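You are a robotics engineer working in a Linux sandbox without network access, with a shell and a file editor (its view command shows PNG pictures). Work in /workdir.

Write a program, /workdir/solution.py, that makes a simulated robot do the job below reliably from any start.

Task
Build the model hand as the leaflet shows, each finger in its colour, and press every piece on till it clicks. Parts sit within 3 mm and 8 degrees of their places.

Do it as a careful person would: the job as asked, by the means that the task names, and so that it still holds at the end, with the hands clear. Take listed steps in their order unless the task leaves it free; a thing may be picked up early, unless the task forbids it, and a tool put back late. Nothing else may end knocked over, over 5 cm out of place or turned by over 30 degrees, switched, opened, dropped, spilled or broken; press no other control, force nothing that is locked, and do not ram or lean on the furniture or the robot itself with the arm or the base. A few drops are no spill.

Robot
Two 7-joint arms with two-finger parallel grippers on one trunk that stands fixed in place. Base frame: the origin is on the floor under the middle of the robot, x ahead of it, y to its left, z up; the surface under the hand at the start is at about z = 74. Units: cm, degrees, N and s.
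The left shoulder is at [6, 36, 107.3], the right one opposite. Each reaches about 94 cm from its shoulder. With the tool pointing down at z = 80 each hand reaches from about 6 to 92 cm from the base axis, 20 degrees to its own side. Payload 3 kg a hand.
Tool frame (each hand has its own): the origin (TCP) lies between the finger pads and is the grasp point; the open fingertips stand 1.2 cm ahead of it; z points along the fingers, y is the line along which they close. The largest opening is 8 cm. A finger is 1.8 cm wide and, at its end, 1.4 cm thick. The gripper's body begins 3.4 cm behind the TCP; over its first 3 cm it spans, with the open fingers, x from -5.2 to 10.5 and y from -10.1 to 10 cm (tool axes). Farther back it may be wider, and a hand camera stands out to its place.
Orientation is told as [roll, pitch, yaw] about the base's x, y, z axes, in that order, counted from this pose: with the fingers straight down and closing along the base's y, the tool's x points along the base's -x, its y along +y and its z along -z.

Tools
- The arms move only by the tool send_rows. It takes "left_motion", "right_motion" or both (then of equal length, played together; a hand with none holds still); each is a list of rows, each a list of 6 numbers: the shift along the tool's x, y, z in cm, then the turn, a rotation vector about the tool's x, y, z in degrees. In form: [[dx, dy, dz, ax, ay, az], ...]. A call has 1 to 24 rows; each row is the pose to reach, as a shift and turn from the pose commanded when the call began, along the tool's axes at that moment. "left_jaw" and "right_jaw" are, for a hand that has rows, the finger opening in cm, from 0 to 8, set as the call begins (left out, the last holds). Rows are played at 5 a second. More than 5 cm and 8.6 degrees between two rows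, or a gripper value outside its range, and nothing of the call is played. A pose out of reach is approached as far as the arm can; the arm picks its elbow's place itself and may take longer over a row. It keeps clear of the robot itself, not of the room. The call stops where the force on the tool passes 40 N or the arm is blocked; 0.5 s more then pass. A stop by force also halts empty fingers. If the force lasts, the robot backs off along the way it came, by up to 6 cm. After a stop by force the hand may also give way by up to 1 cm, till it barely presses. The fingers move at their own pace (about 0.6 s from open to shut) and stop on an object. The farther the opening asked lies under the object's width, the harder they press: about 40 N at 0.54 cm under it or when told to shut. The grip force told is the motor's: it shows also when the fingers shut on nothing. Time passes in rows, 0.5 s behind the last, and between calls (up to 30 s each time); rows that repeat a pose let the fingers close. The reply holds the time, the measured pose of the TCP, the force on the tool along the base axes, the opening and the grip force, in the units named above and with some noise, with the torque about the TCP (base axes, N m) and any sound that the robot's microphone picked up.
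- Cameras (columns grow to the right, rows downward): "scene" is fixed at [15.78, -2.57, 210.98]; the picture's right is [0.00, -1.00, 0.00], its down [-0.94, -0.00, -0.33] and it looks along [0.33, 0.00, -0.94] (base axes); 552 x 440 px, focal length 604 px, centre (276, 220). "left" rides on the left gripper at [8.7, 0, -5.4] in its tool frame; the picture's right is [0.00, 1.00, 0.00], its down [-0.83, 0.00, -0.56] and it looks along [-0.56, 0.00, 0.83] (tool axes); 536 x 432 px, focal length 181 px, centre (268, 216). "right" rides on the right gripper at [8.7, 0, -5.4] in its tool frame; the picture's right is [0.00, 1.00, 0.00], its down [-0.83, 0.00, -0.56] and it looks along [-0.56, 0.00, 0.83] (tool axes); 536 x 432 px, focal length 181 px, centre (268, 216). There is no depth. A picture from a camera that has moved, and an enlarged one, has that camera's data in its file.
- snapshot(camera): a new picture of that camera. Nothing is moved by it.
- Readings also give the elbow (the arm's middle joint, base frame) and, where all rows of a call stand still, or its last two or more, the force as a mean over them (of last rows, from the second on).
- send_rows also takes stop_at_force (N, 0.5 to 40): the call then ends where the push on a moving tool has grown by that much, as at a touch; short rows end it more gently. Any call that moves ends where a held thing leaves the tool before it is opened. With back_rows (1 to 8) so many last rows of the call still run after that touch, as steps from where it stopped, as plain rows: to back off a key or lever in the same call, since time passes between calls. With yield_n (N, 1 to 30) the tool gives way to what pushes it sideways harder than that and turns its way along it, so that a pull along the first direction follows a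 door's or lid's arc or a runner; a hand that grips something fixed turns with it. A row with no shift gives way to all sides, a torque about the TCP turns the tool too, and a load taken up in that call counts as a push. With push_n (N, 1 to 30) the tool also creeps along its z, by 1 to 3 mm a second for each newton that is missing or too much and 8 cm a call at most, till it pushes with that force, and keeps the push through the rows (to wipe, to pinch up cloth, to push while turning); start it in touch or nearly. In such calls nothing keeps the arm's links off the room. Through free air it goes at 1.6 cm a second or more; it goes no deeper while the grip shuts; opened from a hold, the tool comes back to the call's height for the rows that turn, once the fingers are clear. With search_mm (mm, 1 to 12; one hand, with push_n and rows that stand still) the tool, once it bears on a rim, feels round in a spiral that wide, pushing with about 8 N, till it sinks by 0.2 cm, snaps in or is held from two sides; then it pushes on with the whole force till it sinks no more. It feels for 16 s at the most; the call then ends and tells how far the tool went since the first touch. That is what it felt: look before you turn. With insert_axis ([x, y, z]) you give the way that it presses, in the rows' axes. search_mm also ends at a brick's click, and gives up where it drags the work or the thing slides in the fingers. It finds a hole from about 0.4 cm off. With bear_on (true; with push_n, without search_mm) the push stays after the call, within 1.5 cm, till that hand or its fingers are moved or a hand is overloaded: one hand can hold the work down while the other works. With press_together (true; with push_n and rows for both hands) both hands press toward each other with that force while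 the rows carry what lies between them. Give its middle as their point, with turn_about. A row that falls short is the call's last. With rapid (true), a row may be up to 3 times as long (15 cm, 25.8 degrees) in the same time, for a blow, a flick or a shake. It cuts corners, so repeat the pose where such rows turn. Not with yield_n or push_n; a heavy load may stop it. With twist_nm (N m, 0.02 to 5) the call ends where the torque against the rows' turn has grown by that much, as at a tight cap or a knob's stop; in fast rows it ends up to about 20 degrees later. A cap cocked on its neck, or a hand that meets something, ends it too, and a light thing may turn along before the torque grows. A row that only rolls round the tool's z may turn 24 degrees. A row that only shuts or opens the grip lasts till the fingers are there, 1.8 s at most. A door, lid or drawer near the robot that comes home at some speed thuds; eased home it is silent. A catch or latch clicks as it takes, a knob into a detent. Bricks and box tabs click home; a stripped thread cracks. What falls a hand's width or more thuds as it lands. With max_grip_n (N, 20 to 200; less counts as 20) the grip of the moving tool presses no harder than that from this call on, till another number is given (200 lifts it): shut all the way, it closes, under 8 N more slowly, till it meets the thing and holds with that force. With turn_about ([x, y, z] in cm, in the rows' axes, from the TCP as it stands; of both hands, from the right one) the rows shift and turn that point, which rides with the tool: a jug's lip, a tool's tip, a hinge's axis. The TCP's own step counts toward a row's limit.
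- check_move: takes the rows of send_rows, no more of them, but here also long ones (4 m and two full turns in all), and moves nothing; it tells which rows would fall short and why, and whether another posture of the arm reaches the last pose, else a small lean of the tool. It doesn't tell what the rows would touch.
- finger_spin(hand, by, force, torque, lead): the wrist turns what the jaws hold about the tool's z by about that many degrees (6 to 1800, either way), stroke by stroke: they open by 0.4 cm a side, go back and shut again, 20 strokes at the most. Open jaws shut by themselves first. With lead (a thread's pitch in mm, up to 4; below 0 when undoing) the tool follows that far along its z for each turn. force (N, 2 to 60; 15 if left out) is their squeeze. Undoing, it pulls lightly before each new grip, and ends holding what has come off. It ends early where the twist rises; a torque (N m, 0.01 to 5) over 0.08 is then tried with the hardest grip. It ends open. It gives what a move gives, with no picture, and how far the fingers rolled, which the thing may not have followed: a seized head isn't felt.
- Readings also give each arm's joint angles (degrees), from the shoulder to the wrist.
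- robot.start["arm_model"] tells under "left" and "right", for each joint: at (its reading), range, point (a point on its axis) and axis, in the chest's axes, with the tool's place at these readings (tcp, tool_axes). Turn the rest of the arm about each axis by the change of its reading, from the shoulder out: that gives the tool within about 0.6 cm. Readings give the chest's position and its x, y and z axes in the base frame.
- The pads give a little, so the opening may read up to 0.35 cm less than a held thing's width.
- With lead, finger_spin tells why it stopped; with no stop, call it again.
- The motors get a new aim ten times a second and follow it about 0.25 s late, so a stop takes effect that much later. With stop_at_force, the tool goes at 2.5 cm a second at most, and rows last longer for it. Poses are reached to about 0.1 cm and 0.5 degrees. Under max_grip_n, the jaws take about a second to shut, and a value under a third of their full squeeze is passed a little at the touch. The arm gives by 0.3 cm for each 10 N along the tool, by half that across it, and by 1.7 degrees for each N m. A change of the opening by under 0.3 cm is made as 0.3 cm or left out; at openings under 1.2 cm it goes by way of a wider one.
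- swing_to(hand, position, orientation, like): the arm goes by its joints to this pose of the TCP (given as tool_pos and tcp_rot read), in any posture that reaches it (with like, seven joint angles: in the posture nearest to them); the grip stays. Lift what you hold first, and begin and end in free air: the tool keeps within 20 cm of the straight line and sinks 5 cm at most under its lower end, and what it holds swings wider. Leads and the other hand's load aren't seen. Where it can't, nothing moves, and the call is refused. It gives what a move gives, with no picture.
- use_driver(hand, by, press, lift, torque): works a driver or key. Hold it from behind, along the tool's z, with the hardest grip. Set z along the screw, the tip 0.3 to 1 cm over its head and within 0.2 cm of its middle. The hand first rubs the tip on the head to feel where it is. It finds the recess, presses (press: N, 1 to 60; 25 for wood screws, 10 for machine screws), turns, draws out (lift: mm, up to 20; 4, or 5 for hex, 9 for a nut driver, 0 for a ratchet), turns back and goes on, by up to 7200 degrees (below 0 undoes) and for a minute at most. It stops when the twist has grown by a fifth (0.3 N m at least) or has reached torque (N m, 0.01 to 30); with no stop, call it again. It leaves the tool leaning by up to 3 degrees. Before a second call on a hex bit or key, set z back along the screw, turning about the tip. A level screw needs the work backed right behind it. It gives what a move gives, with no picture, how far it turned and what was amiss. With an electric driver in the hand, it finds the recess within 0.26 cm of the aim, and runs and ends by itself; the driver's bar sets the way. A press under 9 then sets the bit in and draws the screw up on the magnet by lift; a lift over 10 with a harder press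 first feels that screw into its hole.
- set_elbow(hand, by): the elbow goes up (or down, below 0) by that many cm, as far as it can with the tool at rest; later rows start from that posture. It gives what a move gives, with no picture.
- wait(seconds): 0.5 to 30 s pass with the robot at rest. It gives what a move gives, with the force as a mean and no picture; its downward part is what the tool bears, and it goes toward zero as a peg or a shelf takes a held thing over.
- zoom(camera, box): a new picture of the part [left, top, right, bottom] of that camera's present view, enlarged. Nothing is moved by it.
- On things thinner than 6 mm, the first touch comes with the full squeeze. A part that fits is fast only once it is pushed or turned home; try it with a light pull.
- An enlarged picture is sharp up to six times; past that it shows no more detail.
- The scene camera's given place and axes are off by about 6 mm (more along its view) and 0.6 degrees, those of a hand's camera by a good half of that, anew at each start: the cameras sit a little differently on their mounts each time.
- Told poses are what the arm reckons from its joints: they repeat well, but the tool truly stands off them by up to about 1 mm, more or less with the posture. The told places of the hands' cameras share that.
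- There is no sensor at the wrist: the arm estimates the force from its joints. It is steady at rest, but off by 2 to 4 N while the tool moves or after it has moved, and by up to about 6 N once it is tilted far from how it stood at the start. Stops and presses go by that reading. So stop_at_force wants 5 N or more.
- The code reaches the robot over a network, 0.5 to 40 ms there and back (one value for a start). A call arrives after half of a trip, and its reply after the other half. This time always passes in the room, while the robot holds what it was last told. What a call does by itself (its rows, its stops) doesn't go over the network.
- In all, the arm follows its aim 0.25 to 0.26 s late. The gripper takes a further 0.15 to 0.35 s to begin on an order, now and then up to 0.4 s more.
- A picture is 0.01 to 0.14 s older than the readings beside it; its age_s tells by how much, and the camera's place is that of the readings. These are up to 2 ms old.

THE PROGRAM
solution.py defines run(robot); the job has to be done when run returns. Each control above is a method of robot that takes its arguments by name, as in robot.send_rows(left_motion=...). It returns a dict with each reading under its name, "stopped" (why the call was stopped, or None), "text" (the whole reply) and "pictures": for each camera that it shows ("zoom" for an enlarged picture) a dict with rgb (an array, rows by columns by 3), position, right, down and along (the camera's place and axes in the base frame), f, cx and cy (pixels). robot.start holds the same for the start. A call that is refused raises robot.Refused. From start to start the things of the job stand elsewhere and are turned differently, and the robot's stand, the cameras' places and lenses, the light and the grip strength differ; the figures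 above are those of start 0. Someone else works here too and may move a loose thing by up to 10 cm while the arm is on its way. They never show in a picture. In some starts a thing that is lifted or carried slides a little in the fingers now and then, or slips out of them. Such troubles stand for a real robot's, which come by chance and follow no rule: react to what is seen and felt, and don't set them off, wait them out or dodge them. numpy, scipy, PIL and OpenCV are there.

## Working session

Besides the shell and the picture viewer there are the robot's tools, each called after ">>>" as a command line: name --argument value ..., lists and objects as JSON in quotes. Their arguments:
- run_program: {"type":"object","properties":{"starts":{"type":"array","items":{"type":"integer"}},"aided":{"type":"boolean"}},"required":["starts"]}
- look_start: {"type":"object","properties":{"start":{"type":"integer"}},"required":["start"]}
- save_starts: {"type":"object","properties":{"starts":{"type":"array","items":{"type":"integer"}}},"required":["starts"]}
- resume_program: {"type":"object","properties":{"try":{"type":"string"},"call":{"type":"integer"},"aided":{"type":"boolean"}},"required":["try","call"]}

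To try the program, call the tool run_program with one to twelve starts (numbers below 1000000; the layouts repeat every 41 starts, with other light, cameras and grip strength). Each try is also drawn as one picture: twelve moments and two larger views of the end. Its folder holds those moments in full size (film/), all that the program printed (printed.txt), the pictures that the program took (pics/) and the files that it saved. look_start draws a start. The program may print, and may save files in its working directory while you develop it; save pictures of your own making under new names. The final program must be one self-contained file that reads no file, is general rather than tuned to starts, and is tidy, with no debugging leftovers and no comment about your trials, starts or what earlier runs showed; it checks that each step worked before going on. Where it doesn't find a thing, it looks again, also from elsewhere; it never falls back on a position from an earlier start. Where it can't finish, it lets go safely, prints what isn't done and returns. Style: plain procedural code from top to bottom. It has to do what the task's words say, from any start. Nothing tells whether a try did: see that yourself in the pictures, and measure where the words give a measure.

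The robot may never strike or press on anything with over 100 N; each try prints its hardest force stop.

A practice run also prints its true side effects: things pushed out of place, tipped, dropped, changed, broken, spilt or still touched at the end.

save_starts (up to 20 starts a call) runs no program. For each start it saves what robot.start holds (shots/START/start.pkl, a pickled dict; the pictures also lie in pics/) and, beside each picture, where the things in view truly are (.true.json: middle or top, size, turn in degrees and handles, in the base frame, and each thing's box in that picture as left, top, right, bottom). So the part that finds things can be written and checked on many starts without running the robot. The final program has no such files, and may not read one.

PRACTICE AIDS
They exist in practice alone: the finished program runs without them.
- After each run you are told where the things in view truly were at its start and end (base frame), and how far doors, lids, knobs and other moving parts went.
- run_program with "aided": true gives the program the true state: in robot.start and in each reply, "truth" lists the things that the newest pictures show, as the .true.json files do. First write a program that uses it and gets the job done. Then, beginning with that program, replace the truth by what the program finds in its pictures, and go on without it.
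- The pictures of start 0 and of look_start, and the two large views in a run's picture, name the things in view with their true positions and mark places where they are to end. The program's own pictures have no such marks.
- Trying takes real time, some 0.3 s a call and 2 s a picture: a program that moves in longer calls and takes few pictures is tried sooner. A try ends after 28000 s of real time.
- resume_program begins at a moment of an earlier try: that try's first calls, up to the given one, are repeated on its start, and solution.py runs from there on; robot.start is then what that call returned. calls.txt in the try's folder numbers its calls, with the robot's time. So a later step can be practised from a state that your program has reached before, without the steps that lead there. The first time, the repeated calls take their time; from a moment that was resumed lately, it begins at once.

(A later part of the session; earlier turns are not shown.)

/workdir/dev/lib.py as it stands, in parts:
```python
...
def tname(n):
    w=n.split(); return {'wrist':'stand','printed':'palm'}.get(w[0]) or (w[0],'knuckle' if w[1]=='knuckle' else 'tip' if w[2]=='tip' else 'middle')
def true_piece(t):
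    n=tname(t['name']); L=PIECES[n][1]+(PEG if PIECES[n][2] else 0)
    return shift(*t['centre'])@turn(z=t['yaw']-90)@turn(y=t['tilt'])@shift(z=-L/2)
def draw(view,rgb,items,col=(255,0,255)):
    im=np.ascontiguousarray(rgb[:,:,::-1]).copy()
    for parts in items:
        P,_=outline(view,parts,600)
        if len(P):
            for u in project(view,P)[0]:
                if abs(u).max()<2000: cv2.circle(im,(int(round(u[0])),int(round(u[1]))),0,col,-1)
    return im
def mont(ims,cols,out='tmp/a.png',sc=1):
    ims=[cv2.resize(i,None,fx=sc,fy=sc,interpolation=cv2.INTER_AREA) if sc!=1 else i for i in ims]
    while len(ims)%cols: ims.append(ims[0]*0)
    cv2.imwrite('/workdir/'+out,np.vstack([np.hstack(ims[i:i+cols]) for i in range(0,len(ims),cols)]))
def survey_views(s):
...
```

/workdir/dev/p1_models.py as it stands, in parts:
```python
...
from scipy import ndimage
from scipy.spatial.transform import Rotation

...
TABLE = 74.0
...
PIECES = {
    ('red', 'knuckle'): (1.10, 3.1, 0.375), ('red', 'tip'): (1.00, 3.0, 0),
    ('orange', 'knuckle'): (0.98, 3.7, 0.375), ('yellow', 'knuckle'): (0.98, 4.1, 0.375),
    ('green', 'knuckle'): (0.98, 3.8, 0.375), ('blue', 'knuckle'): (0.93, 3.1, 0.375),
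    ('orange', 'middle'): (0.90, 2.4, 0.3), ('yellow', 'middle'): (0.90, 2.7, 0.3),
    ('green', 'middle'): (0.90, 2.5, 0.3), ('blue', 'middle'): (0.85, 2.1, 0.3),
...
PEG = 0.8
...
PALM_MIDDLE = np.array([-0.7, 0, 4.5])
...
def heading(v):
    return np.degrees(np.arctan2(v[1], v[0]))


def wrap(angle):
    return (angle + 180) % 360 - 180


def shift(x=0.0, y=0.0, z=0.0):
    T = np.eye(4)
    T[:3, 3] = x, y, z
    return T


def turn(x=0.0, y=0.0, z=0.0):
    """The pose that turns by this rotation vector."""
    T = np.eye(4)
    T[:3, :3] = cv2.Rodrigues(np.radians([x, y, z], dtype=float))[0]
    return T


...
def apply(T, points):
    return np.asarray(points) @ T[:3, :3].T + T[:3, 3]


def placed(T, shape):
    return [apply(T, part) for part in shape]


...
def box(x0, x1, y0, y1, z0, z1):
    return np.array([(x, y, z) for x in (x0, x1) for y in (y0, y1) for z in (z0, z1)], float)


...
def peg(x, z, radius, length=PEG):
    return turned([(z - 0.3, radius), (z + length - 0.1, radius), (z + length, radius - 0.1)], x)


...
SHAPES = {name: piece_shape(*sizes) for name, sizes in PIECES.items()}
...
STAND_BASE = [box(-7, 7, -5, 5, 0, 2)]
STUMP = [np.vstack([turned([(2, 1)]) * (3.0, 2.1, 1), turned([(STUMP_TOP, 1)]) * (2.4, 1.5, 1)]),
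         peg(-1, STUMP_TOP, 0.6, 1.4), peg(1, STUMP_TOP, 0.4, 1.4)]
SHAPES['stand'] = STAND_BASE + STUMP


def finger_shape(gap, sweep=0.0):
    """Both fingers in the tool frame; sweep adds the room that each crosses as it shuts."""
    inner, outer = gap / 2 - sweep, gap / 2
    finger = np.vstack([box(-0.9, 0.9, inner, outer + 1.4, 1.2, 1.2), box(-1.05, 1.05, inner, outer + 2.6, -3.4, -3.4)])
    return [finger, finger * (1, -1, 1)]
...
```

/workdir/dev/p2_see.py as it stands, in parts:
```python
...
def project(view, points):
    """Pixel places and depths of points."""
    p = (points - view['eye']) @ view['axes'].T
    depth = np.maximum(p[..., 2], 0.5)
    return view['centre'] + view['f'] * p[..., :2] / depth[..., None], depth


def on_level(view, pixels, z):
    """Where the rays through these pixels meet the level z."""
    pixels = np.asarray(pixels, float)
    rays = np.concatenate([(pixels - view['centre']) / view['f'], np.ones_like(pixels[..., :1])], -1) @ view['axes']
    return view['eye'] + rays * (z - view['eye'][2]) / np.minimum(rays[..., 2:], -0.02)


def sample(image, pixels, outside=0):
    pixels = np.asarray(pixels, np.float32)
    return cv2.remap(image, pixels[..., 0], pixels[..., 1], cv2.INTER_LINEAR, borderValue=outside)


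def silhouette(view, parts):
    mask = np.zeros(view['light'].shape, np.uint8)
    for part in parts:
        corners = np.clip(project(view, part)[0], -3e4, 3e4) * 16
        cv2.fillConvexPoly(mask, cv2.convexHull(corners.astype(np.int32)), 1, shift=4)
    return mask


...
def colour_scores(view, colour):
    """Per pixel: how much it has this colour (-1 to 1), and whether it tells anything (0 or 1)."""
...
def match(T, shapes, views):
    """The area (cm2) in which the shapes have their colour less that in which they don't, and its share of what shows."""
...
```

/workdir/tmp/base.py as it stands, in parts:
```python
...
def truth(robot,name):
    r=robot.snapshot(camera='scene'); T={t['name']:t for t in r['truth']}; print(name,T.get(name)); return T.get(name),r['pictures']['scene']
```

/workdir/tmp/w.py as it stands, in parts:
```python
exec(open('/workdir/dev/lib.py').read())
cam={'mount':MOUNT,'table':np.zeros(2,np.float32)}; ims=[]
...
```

View /workdir/tmp/b.png

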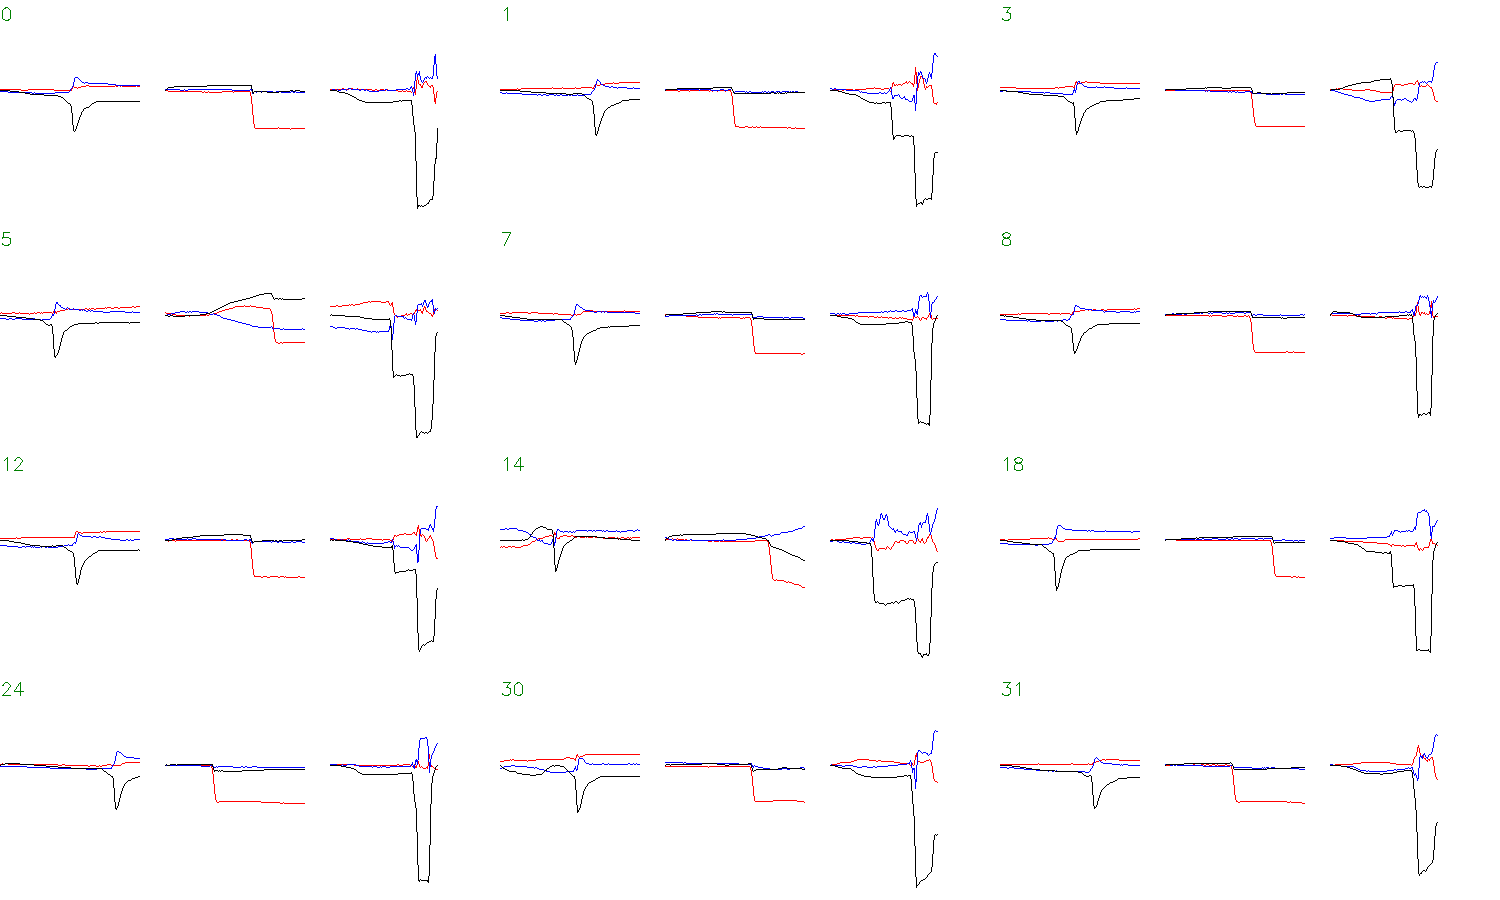

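```bash
cd /workdir; python - <<'E'
s=open('dev/p1_models.py').read()
s=s.replace('''SHAPES['stand'] = STAND_BASE + STUMP
''','''SHAPES['stand'] = STAND_BASE + STUMP
# What else stands on the table: two dowel boards, the palm's rack and the leaflet on its easel.
for name, half, pins in (('long board', 10.5, (-7.5, -2.5, 2.5, 7.5)), ('short board', 8.0, (-5, 0, 5))):
    SHAPES[name] = [box(-half, half, -5.25, 5.25, 0, 1)] + [peg(x, 1, 0.3) + (0, y, 0) for x in pins for y in (-2.8, 2.8)]
SHAPES['rack'] = [box(-4.8, 4.8, -3.5, 3.5, 0, 0.8), box(-4.5, 4.5, 1.3, 2.1, 0, 3.2), box(-4.5, 4.5, -2.1, -1.3, 0, 3.2)]
SHAPES['leaflet'] = [np.vstack([box(0, 14, -21, 21, 0, 0), box(7, 10, -21, 21, 28, 28)])]
''')
open('dev/p1_models.py','w').write(s)
E
cat > dev/p3_find.py <<'E'


# ---------------------------------------------------------------- finding things

CELL = 0.25
CORNER = np.array([10.0, -75.0])
GRID = CORNER + CELL * np.dstack(np.mgrid[:420, :600])
ON_TABLE = [1.5, 1.5, 0.01, 0.01, 0.01, 10]


def looks(name):
    """The parts of a thing by the colour that they show."""
    if name == 'stand':
        return {'wood': STAND_BASE, 'grey': STUMP}
    if name in PIECES:
        return {name[0]: SHAPES[name]}
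    if 'board' in name:
        return {'wood': SHAPES[name][:1]}
    return {'wood' if name == 'rack' else 'grey': SHAPES[name]}


def middle(name, T):
    return apply(T, PALM_MIDDLE if name == 'palm' else (0, 0, PIECES[name][1] / 2 if name in PIECES else 0))


def showing(views, point, margin=0.0, most=4):
    """The sharpest views, one from each place, that have this point and a margin round it in the picture."""
    ranked, chosen = [], []
    for view in views:
        pixel, depth = project(view, point)
        room = min(*pixel, *(np.array(view['light'].shape[::-1]) - pixel)) * depth / view['f']
        if room > 0 and depth > 3:
            ranked.append((depth / view['f'] * (1 if room > margin else 3), len(ranked), view))
    for _, _, view in sorted(ranked):
        if all(np.linalg.norm(view['eye'] - other['eye']) > 0.5 for other in chosen):
            chosen.append(view)
    return chosen[:most]


def colour_map(views, colour, z):
    """From above, at the level z: the least score that any view gives, 0 where none tells."""
    least = np.full(GRID.shape[:2], 2, np.float32)
    for view in views:
        pixels = project(view, np.dstack([GRID, np.full(GRID.shape[:2], z)]))[0]
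        score, known = (sample(image, pixels) for image in colour_scores(view, colour))
        least = np.where(known > 0.9, np.minimum(least, score), least)
    return np.where(least > 1, 0, least)


def best_rectangle(scores, length, width, angles):
    """The pose on the table of the rectangle that has the best scores inside and the worst round it."""
    small = cv2.resize(scores, None, fx=0.5, fy=0.5, interpolation=cv2.INTER_AREA)
    x, y = 2 * CELL * np.mgrid[-50:51, -50:51]
    found = []
    for angle in angles:
        c, s = np.cos(np.radians(angle)), np.sin(np.radians(angle))
        beyond = np.maximum(abs(x * c + y * s) - length / 2, abs(y * c - x * s) - width / 2)
        fits = cv2.filter2D(small, -1, (1.0 * (beyond < 0) - ((beyond > 0) & (beyond < 1.5))).astype(np.float32))
        i, j = np.unravel_index(np.argmax(fits), fits.shape)
        found.append((fits[i, j], angle, *GRID[2 * i, 2 * j]))
    _, angle, x, y = max(found)
    return shift(x, y, TABLE) @ turn(z=angle)


def footprint(parts, margin=0.0):
    mask = np.zeros(GRID.shape[:2], np.uint8)
    for part in parts:
        cv2.fillConvexPoly(mask, cv2.convexHull(((part[:, 1::-1] - CORNER[::-1]) / CELL * 16).astype(np.int32)), 1, shift=4)
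    return cv2.distanceTransform(1 - mask, cv2.DIST_L2, 3) <= margin / CELL


def table_edge(view, start, way):
    """How far from start the table goes along this way: to the first step in brightness or colour."""
    steps = np.arange(0, 30, 0.25)
    points = start + steps[:, None, None] * np.array(way) + np.arange(-7, 7, 0.5)[:, None] * np.cross(way, (0, 0, 1))
    pixels = project(view, points)[0]
    strip = np.median(np.dstack([sample(view['light'], pixels), 2 * sample(view['chroma'], pixels)]), 1)
    change = np.linalg.norm(strip[4:] - strip[:-4], axis=1) > 0.25
    return steps[np.argmax(change) + 3] if change.any() else steps[-1]


def best_fit(name, guesses, views, spread, reaches):
    """Fits a thing roughly from each guess and finely from the best; gives (matched area, share, pose)."""
    shapes = looks(name)
    rough = [fit(T, shapes, views[:3], spread, reaches) for T in guesses]
    rough.sort(key=lambda T: -match(T, shapes, views)[0])
    fine = [fit(T, shapes, views, spread) for T in rough[:2]]
    return max(((*match(T, shapes, views), T) for T in fine), key=lambda found: found[0])


def grey_spots(views, leaflet):
    """The middles of the grey patches on the table that could be the palm or the stump."""
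    grey = (colour_map(views, 'grey', TABLE + 2.5) > 0) & ~footprint(placed(leaflet, [box(-0.5, 60, -22.5, 22.5, 0, 0)]))
    labels, count = ndimage.label(ndimage.binary_opening(grey, np.ones((5, 5))))
    patches = [GRID[labels == k + 1] for k in range(count)]
    return [patch.mean(0) for patch in patches if 6 < len(patch) * CELL ** 2 < 160 and np.ptp(patch, axis=0).max() < 22]


def find_stand(views, spots):
    """The stand's pose, taken from the grey spot that has most wood round it, or None."""
    wood = colour_map(views, 'wood', TABLE + 2)
    around = [wood[np.linalg.norm(GRID - spot, axis=2) < 5.5].sum() for spot in spots]
    if not spots or max(around) < 0:
        return None
    spot = shift(*spots[int(np.argmax(around))], TABLE)
    _, share, T = best_fit('stand', [spot @ turn(z=yaw) for yaw in range(0, 180, 30)], showing(views, spot[:3, 3], 7),
                           ON_TABLE[:5] + [30], (2.5, 2, 1.5, 1))
    return T if share > 0.6 else None


def find_palm(views, spots):
    """The palm's pose, lying on either face or upright at one of these spots, or None."""
    found = []
    for spot in spots:
        guesses = [shift(*spot, TABLE + z) @ turn(z=yaw) @ turn(x=tilt) @ shift(*-PALM_MIDDLE)
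                   for z, tilt in ((1.6, 90), (1.6, -90), (4.8, 0)) for yaw in range(0, 360, 30)]
        seen = showing(views, np.r_[spot, TABLE + 2], 7)
        guesses.sort(key=lambda T: -match(T, looks('palm'), seen)[0])
        if seen and match(guesses[0], looks('palm'), seen)[1] > 0:
            found.append(best_fit('palm', guesses[:14], seen, [2, 2, 1, 10, 10, 25], (2, 1.5, 1, 0.7)))
    _, share, T = max(found, key=lambda f: f[0], default=(0, 0, None))
    return T if share > 0.6 else None


def piece_spots(views, colour, floor):
    """Where patches of this colour lie on the things whose heights floor gives: (point, heading of the patch)."""
    spots = []
    for view in sorted(views, key=lambda v: (v['eye'][2] - TABLE) / v['f']):
        score, known = colour_scores(view, colour)
        count, labels = cv2.connectedComponents(((score > 0) & (known > 0) & ~view.get(colour, np.False_)).astype(np.uint8))
        for k in range(1, count):
            pixels = np.argwhere(labels == k)[:, ::-1]
            levels = TABLE + np.array([0.9, 1.9, 2.9])
            points = np.array([on_level(view, pixels.mean(0), z) for z in levels])
            area = len(pixels) * (project(view, points[0])[1] / view['f']) ** 2
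            if not 1.2 < area < 60 or heights_at(floor, points[0]) > TABLE + 15:
                continue
            votes = [np.mean([np.prod([sample(image, [[project(other, point)[0]]]) for image in colour_scores(other, colour)])
                              for other in showing(views, point) or [view]]) for point in points]
            votes -= 0.2 * abs(levels - 0.9 - heights_at(floor, points))
            point = points[np.argmax(votes)]
            if max(votes) > 0 and all(np.linalg.norm((point - other)[:2]) > 1.3 for other, _ in spots):
                flat = on_level(view, pixels, point[2])[:, :2]
                spots.append((point, heading(np.linalg.eigh(np.cov(flat.T))[1][:, 1])))
    return spots


def heights_at(heights, points):
    i, j = np.moveaxis(np.rint((points[..., :2] - CORNER) / CELL).astype(int), -1, 0)
    return heights[np.clip(i, 0, heights.shape[0] - 1), np.clip(j, 0, heights.shape[1] - 1)]


def fit_piece(name, point, yaw, views):
    """The best pose for this piece about a point: lying either way round, leaning or standing."""
    centre = shift(z=-PIECES[name][1] / 2 - (0.15 if PIECES[name][2] else 0))
    ways = [turn(z=yaw + extra) @ turn(y=90) for extra in (0, 180, 60, 120, 240, 300)] + [np.eye(4)]
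    guesses = [shift(*point) @ way @ centre for way in ways]
    guesses[2:] = sorted(guesses[2:], key=lambda T: -match(T, looks(name), views)[0])
    return best_fit(name, guesses[:4], views, [1, 1, 0.5, 15, 15, 30], (1.0, 0.7, 0.4))


def find_pieces(views, names, floor, near=None):
    """The poses of those of these pieces that show; with near = (point, radius), only there."""
    found = {}
    for colour in dict.fromkeys(name[0] for name in names):
        left = [name for name in names if name[0] == colour]
        for view in views:
            view[colour] = np.zeros(view['light'].shape, bool)
        for _ in range(2):
            fits = []
            for k, (point, yaw) in enumerate(piece_spots(views, colour, floor) if left else []):
                seen = showing(views, point, 2.5)
                if seen and (near is None or np.linalg.norm((point - near[0])[:2]) < near[1]):
                    fits += [(*fit_piece(name, point, yaw, seen), k, name) for name in left]
            taken = set()
            for _, share, T, k, name in sorted(fits, key=lambda f: -f[0]):
                apart = all(np.linalg.norm(middle(name, T) - middle(*other)) > 1.3 for other in found.items())
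                if share > 0.7 and apart and k not in taken and name in left:
                    found[name] = T
                    taken.add(k)
                    left.remove(name)
                    for view in views:
                        view[colour] |= ndimage.binary_dilation(silhouette(view, placed(T, SHAPES[name])), iterations=3)
    return found


def height_map(things):
    """The height of the highest thing over each cell."""
    heights = np.full(GRID.shape[:2], TABLE, np.float32)
    for name, T in things.items():
        for part in placed(T, SHAPES[name]):
            low, high = ((edge[:2] - CORNER) / CELL for edge in (part.min(0), part.max(0)))
            window = tuple(slice(max(0, int(a)), max(0, int(b) + 2)) for a, b in zip(low, high))
            faces = ConvexHull(part).equations
            level = GRID[window] @ faces[:, :2].T + faces[:, 3] - 0.1
            up = faces[:, 2] > 0.02
            top = np.min(-level[..., up] / faces[up, 2], -1)
            inside = (level + top[..., None] * faces[:, 2]).max(-1) < 0.02
            heights[window] = np.where(inside, np.maximum(heights[window], top - 0.1), heights[window])
    return heights


def find_all(views, names):
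    """The poses of the furniture, the stand, the palm and the named pieces, as far as these views show them."""
    band = best_rectangle(colour_map(views, 'grey', TABLE + 0.5), 2, 42, range(-30, 31, 2))
    things = {'leaflet': fit(band @ shift(-1), looks('leaflet'), views, ON_TABLE, (2, 1, 0.5, 0.3))}
    spots = grey_spots(views, things['leaflet'])
    things['stand'] = find_stand(views, spots)
    wood = colour_map(views, 'wood', TABLE + 1)
    if things['stand'] is not None:
        spots = [spot for spot in spots if np.linalg.norm(spot - things['stand'][:2, 3]) > 3]
        wood[footprint(placed(things['stand'], STAND_BASE), 0.5)] = -1
    if 'palm' in names:
        things['palm'] = find_palm(views, spots)
    wood[footprint(placed(things['leaflet'], [box(0, 60, -22, 22, 0, 0)]))] = -1
    for name in ('long board', 'short board', 'rack'):
        T = best_rectangle(wood, *np.ptp(SHAPES[name][0], axis=0)[:2], range(0, 180, 5))
        T = fit(T, looks(name), showing(views, T[:3, 3], 9), ON_TABLE, (1.2, 0.8, 0.5, 0.3, 0.2))
        if match(T, looks(name), views)[1] > 0.4:
            things[name] = T
            wood[footprint(placed(T, SHAPES[name]), 0.5)] = -1
    things = {name: T for name, T in things.items() if T is not None}
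    floor = height_map(things)
    floor[footprint(placed(things['leaflet'], [box(0.5, 60, -21, 21, 0, 0)]))] = TABLE + 30
    things.update(find_pieces(views, [name for name in names if name in PIECES], floor))
    return things
E
sed -i 's/^from scipy.spatial.transform import Rotation/from scipy.spatial import ConvexHull\nfrom scipy.spatial.transform import Rotation/' dev/p1_models.py
cat >> dev/lib.py <<'E'
def report(things,truth):
    """errors against the truth list"""
    out=[];worst=0
    for n,t in truth.items():
        k=tname(n)
        if k not in things: out.append(f'MISSING {k}'); continue
        T=things[k]
        if k=='stand': e=T[:2,3]-t['centre'][:2]; out.append('stand %s %.1f'%(e,(heading(T[:,0])-t['yaw']+90)%180-90))
        elif k=='palm': e=apply(T,(-1.7,0,4.75))-t['centre']; out.append('palm %s yaw %.1f tilt %.1f/%d'%(e,wrap(heading(T[:,0])-t['yaw']),np.degrees(np.arccos(T[2,2])),t['tilt']))
        else:
            L=PIECES[k][1]+(PEG if PIECES[k][2] else 0); e=apply(T,(0,0,L/2))-t['centre']; a=np.degrees(np.arccos(np.clip(T[:3,2]@true_piece(t)[:3,2],-1,1)))
            if np.linalg.norm(e)>0.55 or a>10: out.append('%s %s %s a%.0f t%d/%d'%(*k,e,a,np.degrees(np.arccos(T[2,2])),t['tilt']))
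    return ' | '.join(out)
E
cat > tmp/sv.py <<'E'
exec(open('/workdir/dev/lib.py').read())
ims=[]
for s in map(int,sys.argv[1:]):
    D,cams,views=survey_views(s); t=time.time()
    th=find_all(views,['palm']+list(PIECES))
    print(s,'%.1fs'%(time.time()-t),[n for n in ('long board','short board','rack') if n not in th],report(th,D['truth']))
    pickle.dump(th,open(f'tmp/things{s}.pkl','wb'))
    for k in (9,6): ims.append(draw(views[k],views[k]['rgb'],[placed(T,SHAPES[n]) for n,T in th.items()])[40:350,100:440])
mont(ims,4)
E
python tmp/sv.py 0 1 3 5 7 8 12 14
```

```text
0 4.7s [] stand [ 0.14 -0.11] -0.0 | palm [ 0.05 -0.15 -0.04] yaw 0.3 tilt 94.8/90 | MISSING ('red', 'knuckle') | red tip [-11.43  42.06   0.14] a119 t74/92 | MISSING ('orange', 'knuckle') | orange middle [ 7.99 10.68  0.41] a121 t89/89 | MISSING ('orange', 'tip') | MISSING ('yellow', 'knuckle') | yellow middle [-17.98 -31.89   0.66] a48 t90/89 | yellow tip [ 8.23 30.07  0.42] a50 t97/92 | MISSING ('green', 'knuckle') | green middle [ -1.33 -47.84   0.39] a67 t99/89 | MISSING ('green', 'tip') | blue knuckle [-20.26 -26.09  -0.69] a101 t22/89 | blue middle [19.62 25.33  0.67] a31 t91/89 | MISSING ('blue', 'tip')
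1 4.3s [] MISSING stand | palm [ 0.29 -0.12 -0.08] yaw 0.2 tilt 93.8/90 | MISSING ('red', 'knuckle') | red tip [ 6.04 42.59  0.27] a137 t90/92 | MISSING ('orange', 'middle') | orange tip [  6.52 -72.82   0.11] a44 t93/92 | MISSING ('yellow', 'knuckle') | yellow middle [ 18.76 -17.84  -0.63] a40 t92/89 | yellow tip [ 2.49 28.41  1.16] a25 t91/92 | MISSING ('green', 'knuckle') | green middle [ -4.24 -14.63   0.25] a102 t91/89 | green tip [ -3.32 -14.54   0.22] a46 t83/92 | MISSING ('blue', 'knuckle') | blue middle [24.72  0.61  0.24] a112 t99/89 | MISSING ('blue', 'tip')
3 3.7s [] MISSING stand | palm [ 0.15  0.09 -0.05] yaw 0.6 tilt 81.1/84 | MISSING ('red', 'knuckle') | red tip [-23.91   5.5    0.17] a27 t96/92 | MISSING ('orange', 'knuckle') | orange middle [24.96 47.45 -0.12] a172 t89/89 | orange tip [-0.28  0.06 -0.29] a117 t147/92 | MISSING ('yellow', 'knuckle') | yellow middle [ 21.15 -59.44   0.02] a166 t91/89 | MISSING ('yellow', 'tip') | MISSING ('green', 'knuckle') | green middle [-3.35 -8.28  0.67] a130 t94/89 | green tip [-0.83 17.95  0.21] a147 t86/92 | MISSING ('blue', 'knuckle') | blue middle [-9.92 -5.08  0.94] a145 t94/90 | MISSING ('blue', 'tip')
5 4.0s [] MISSING stand | palm [ 0.81 -1.02 -0.26] yaw -0.7 tilt 74.7/90 | MISSING ('red', 'knuckle') | red tip [-16.71  10.85   0.53] a44 t87/92 | MISSING ('orange', 'knuckle') | orange middle [-14.32  40.72   0.01] a27 t102/89 | MISSING ('orange', 'tip') | yellow knuckle [0.24 0.1  0.7 ] a2 t91/90 | MISSING ('yellow', 'middle') | yellow tip [-5.1  -2.76  0.61] a12 t96/92 | MISSING ('green', 'knuckle') | green middle [ -1.95 -14.43   0.69] a81 t86/89 | MISSING ('green', 'tip') | blue knuckle [ 0.38  0.07 -0.13] a62 t27/89 | MISSING ('blue', 'middle') | blue tip [-15.14 -26.45   0.6 ] a145 t90/90
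7 4.5s [] MISSING stand | palm [-0.08 -0.15 -0.22] yaw 0.6 tilt 86.6/87 | MISSING ('red', 'knuckle') | red tip [-10.91 -19.22  -0.52] a9 t95/92 | MISSING ('orange', 'knuckle') | MISSING ('orange', 'middle') | orange tip [ -9.78 -54.02  -0.6 ] a20 t77/92 | MISSING ('yellow', 'knuckle') | yellow middle [ 11.3  -11.46   0.33] a116 t91/89 | yellow tip [14.43 27.38  0.54] a42 t85/92 | MISSING ('green', 'knuckle') | MISSING ('green', 'middle') | green tip [-13.72 -35.28  -0.59] a77 t104/92 | MISSING ('blue', 'knuckle') | blue middle [ 7.54 19.    0.78] a137 t87/89 | MISSING ('blue', 'tip')
8 4.6s [] MISSING stand | palm [32.18  7.75 -1.62] yaw -60.6 tilt 23.8/0 | MISSING ('red', 'knuckle') | red tip [-1.07 -6.88  0.54] a27 t90/92 | MISSING ('orange', 'middle') | MISSING ('orange', 'tip') | MISSING ('yellow', 'knuckle') | yellow middle [ -7.92 -60.27   0.34] a142 t90/89 | MISSING ('yellow', 'tip') | MISSING ('green', 'knuckle') | green middle [-10.75 -25.91   0.36] a146 t90/89 | green tip [  5.32 -18.63   0.23] a75 t92/92 | MISSING ('blue', 'knuckle') | MISSING ('blue', 'middle') | blue tip [ 18.69 -40.53  -0.53] a50 t82/93
12 4.2s [] MISSING stand | palm [-0.17  0.07  0.48] yaw -0.1 tilt 77.0/86 | MISSING ('red', 'knuckle') | red tip [  4.32 -13.23   0.33] a63 t90/92 | MISSING ('orange', 'knuckle') | orange middle [26.82 22.1   0.11] a6 t87/89 | MISSING ('orange', 'tip') | MISSING ('yellow', 'knuckle') | yellow middle [ 16.27 -11.74  -0.76] a88 t91/89 | yellow tip [10.06 28.86  1.25] a86 t107/92 | MISSING ('green', 'knuckle') | green middle [ 11.87 -68.85  -0.58] a11 t99/89 | green tip [ 1.43 17.94  0.47] a39 t92/92 | blue knuckle [ 0.02 -0.4  -1.18] a8 t82/89 | MISSING ('blue', 'middle') | MISSING ('blue', 'tip')
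14 4.8s [] MISSING stand | palm [52.06 11.06  1.78] yaw -4.6 tilt 8.3/90 | MISSING ('red', 'knuckle') | red tip [-20.22   5.74   0.45] a159 t88/92 | MISSING ('orange', 'knuckle') | orange middle [-26.06   9.51   0.41] a76 t89/89 | orange tip [-15.3   24.69   0.47] a114 t93/92 | MISSING ('yellow', 'knuckle') | yellow middle [ 24.09 -13.89   0.18] a108 t97/89 | yellow tip [-18.37  41.75   0.47] a26 t88/92 | MISSING ('green', 'knuckle') | green middle [ 13.91 -18.96   0.92] a2 t89/89 | MISSING ('green', 'tip') | MISSING ('blue', 'knuckle') | blue middle [27.67  0.88  0.29] a86 t93/89 | MISSING ('blue', 'tip')
```

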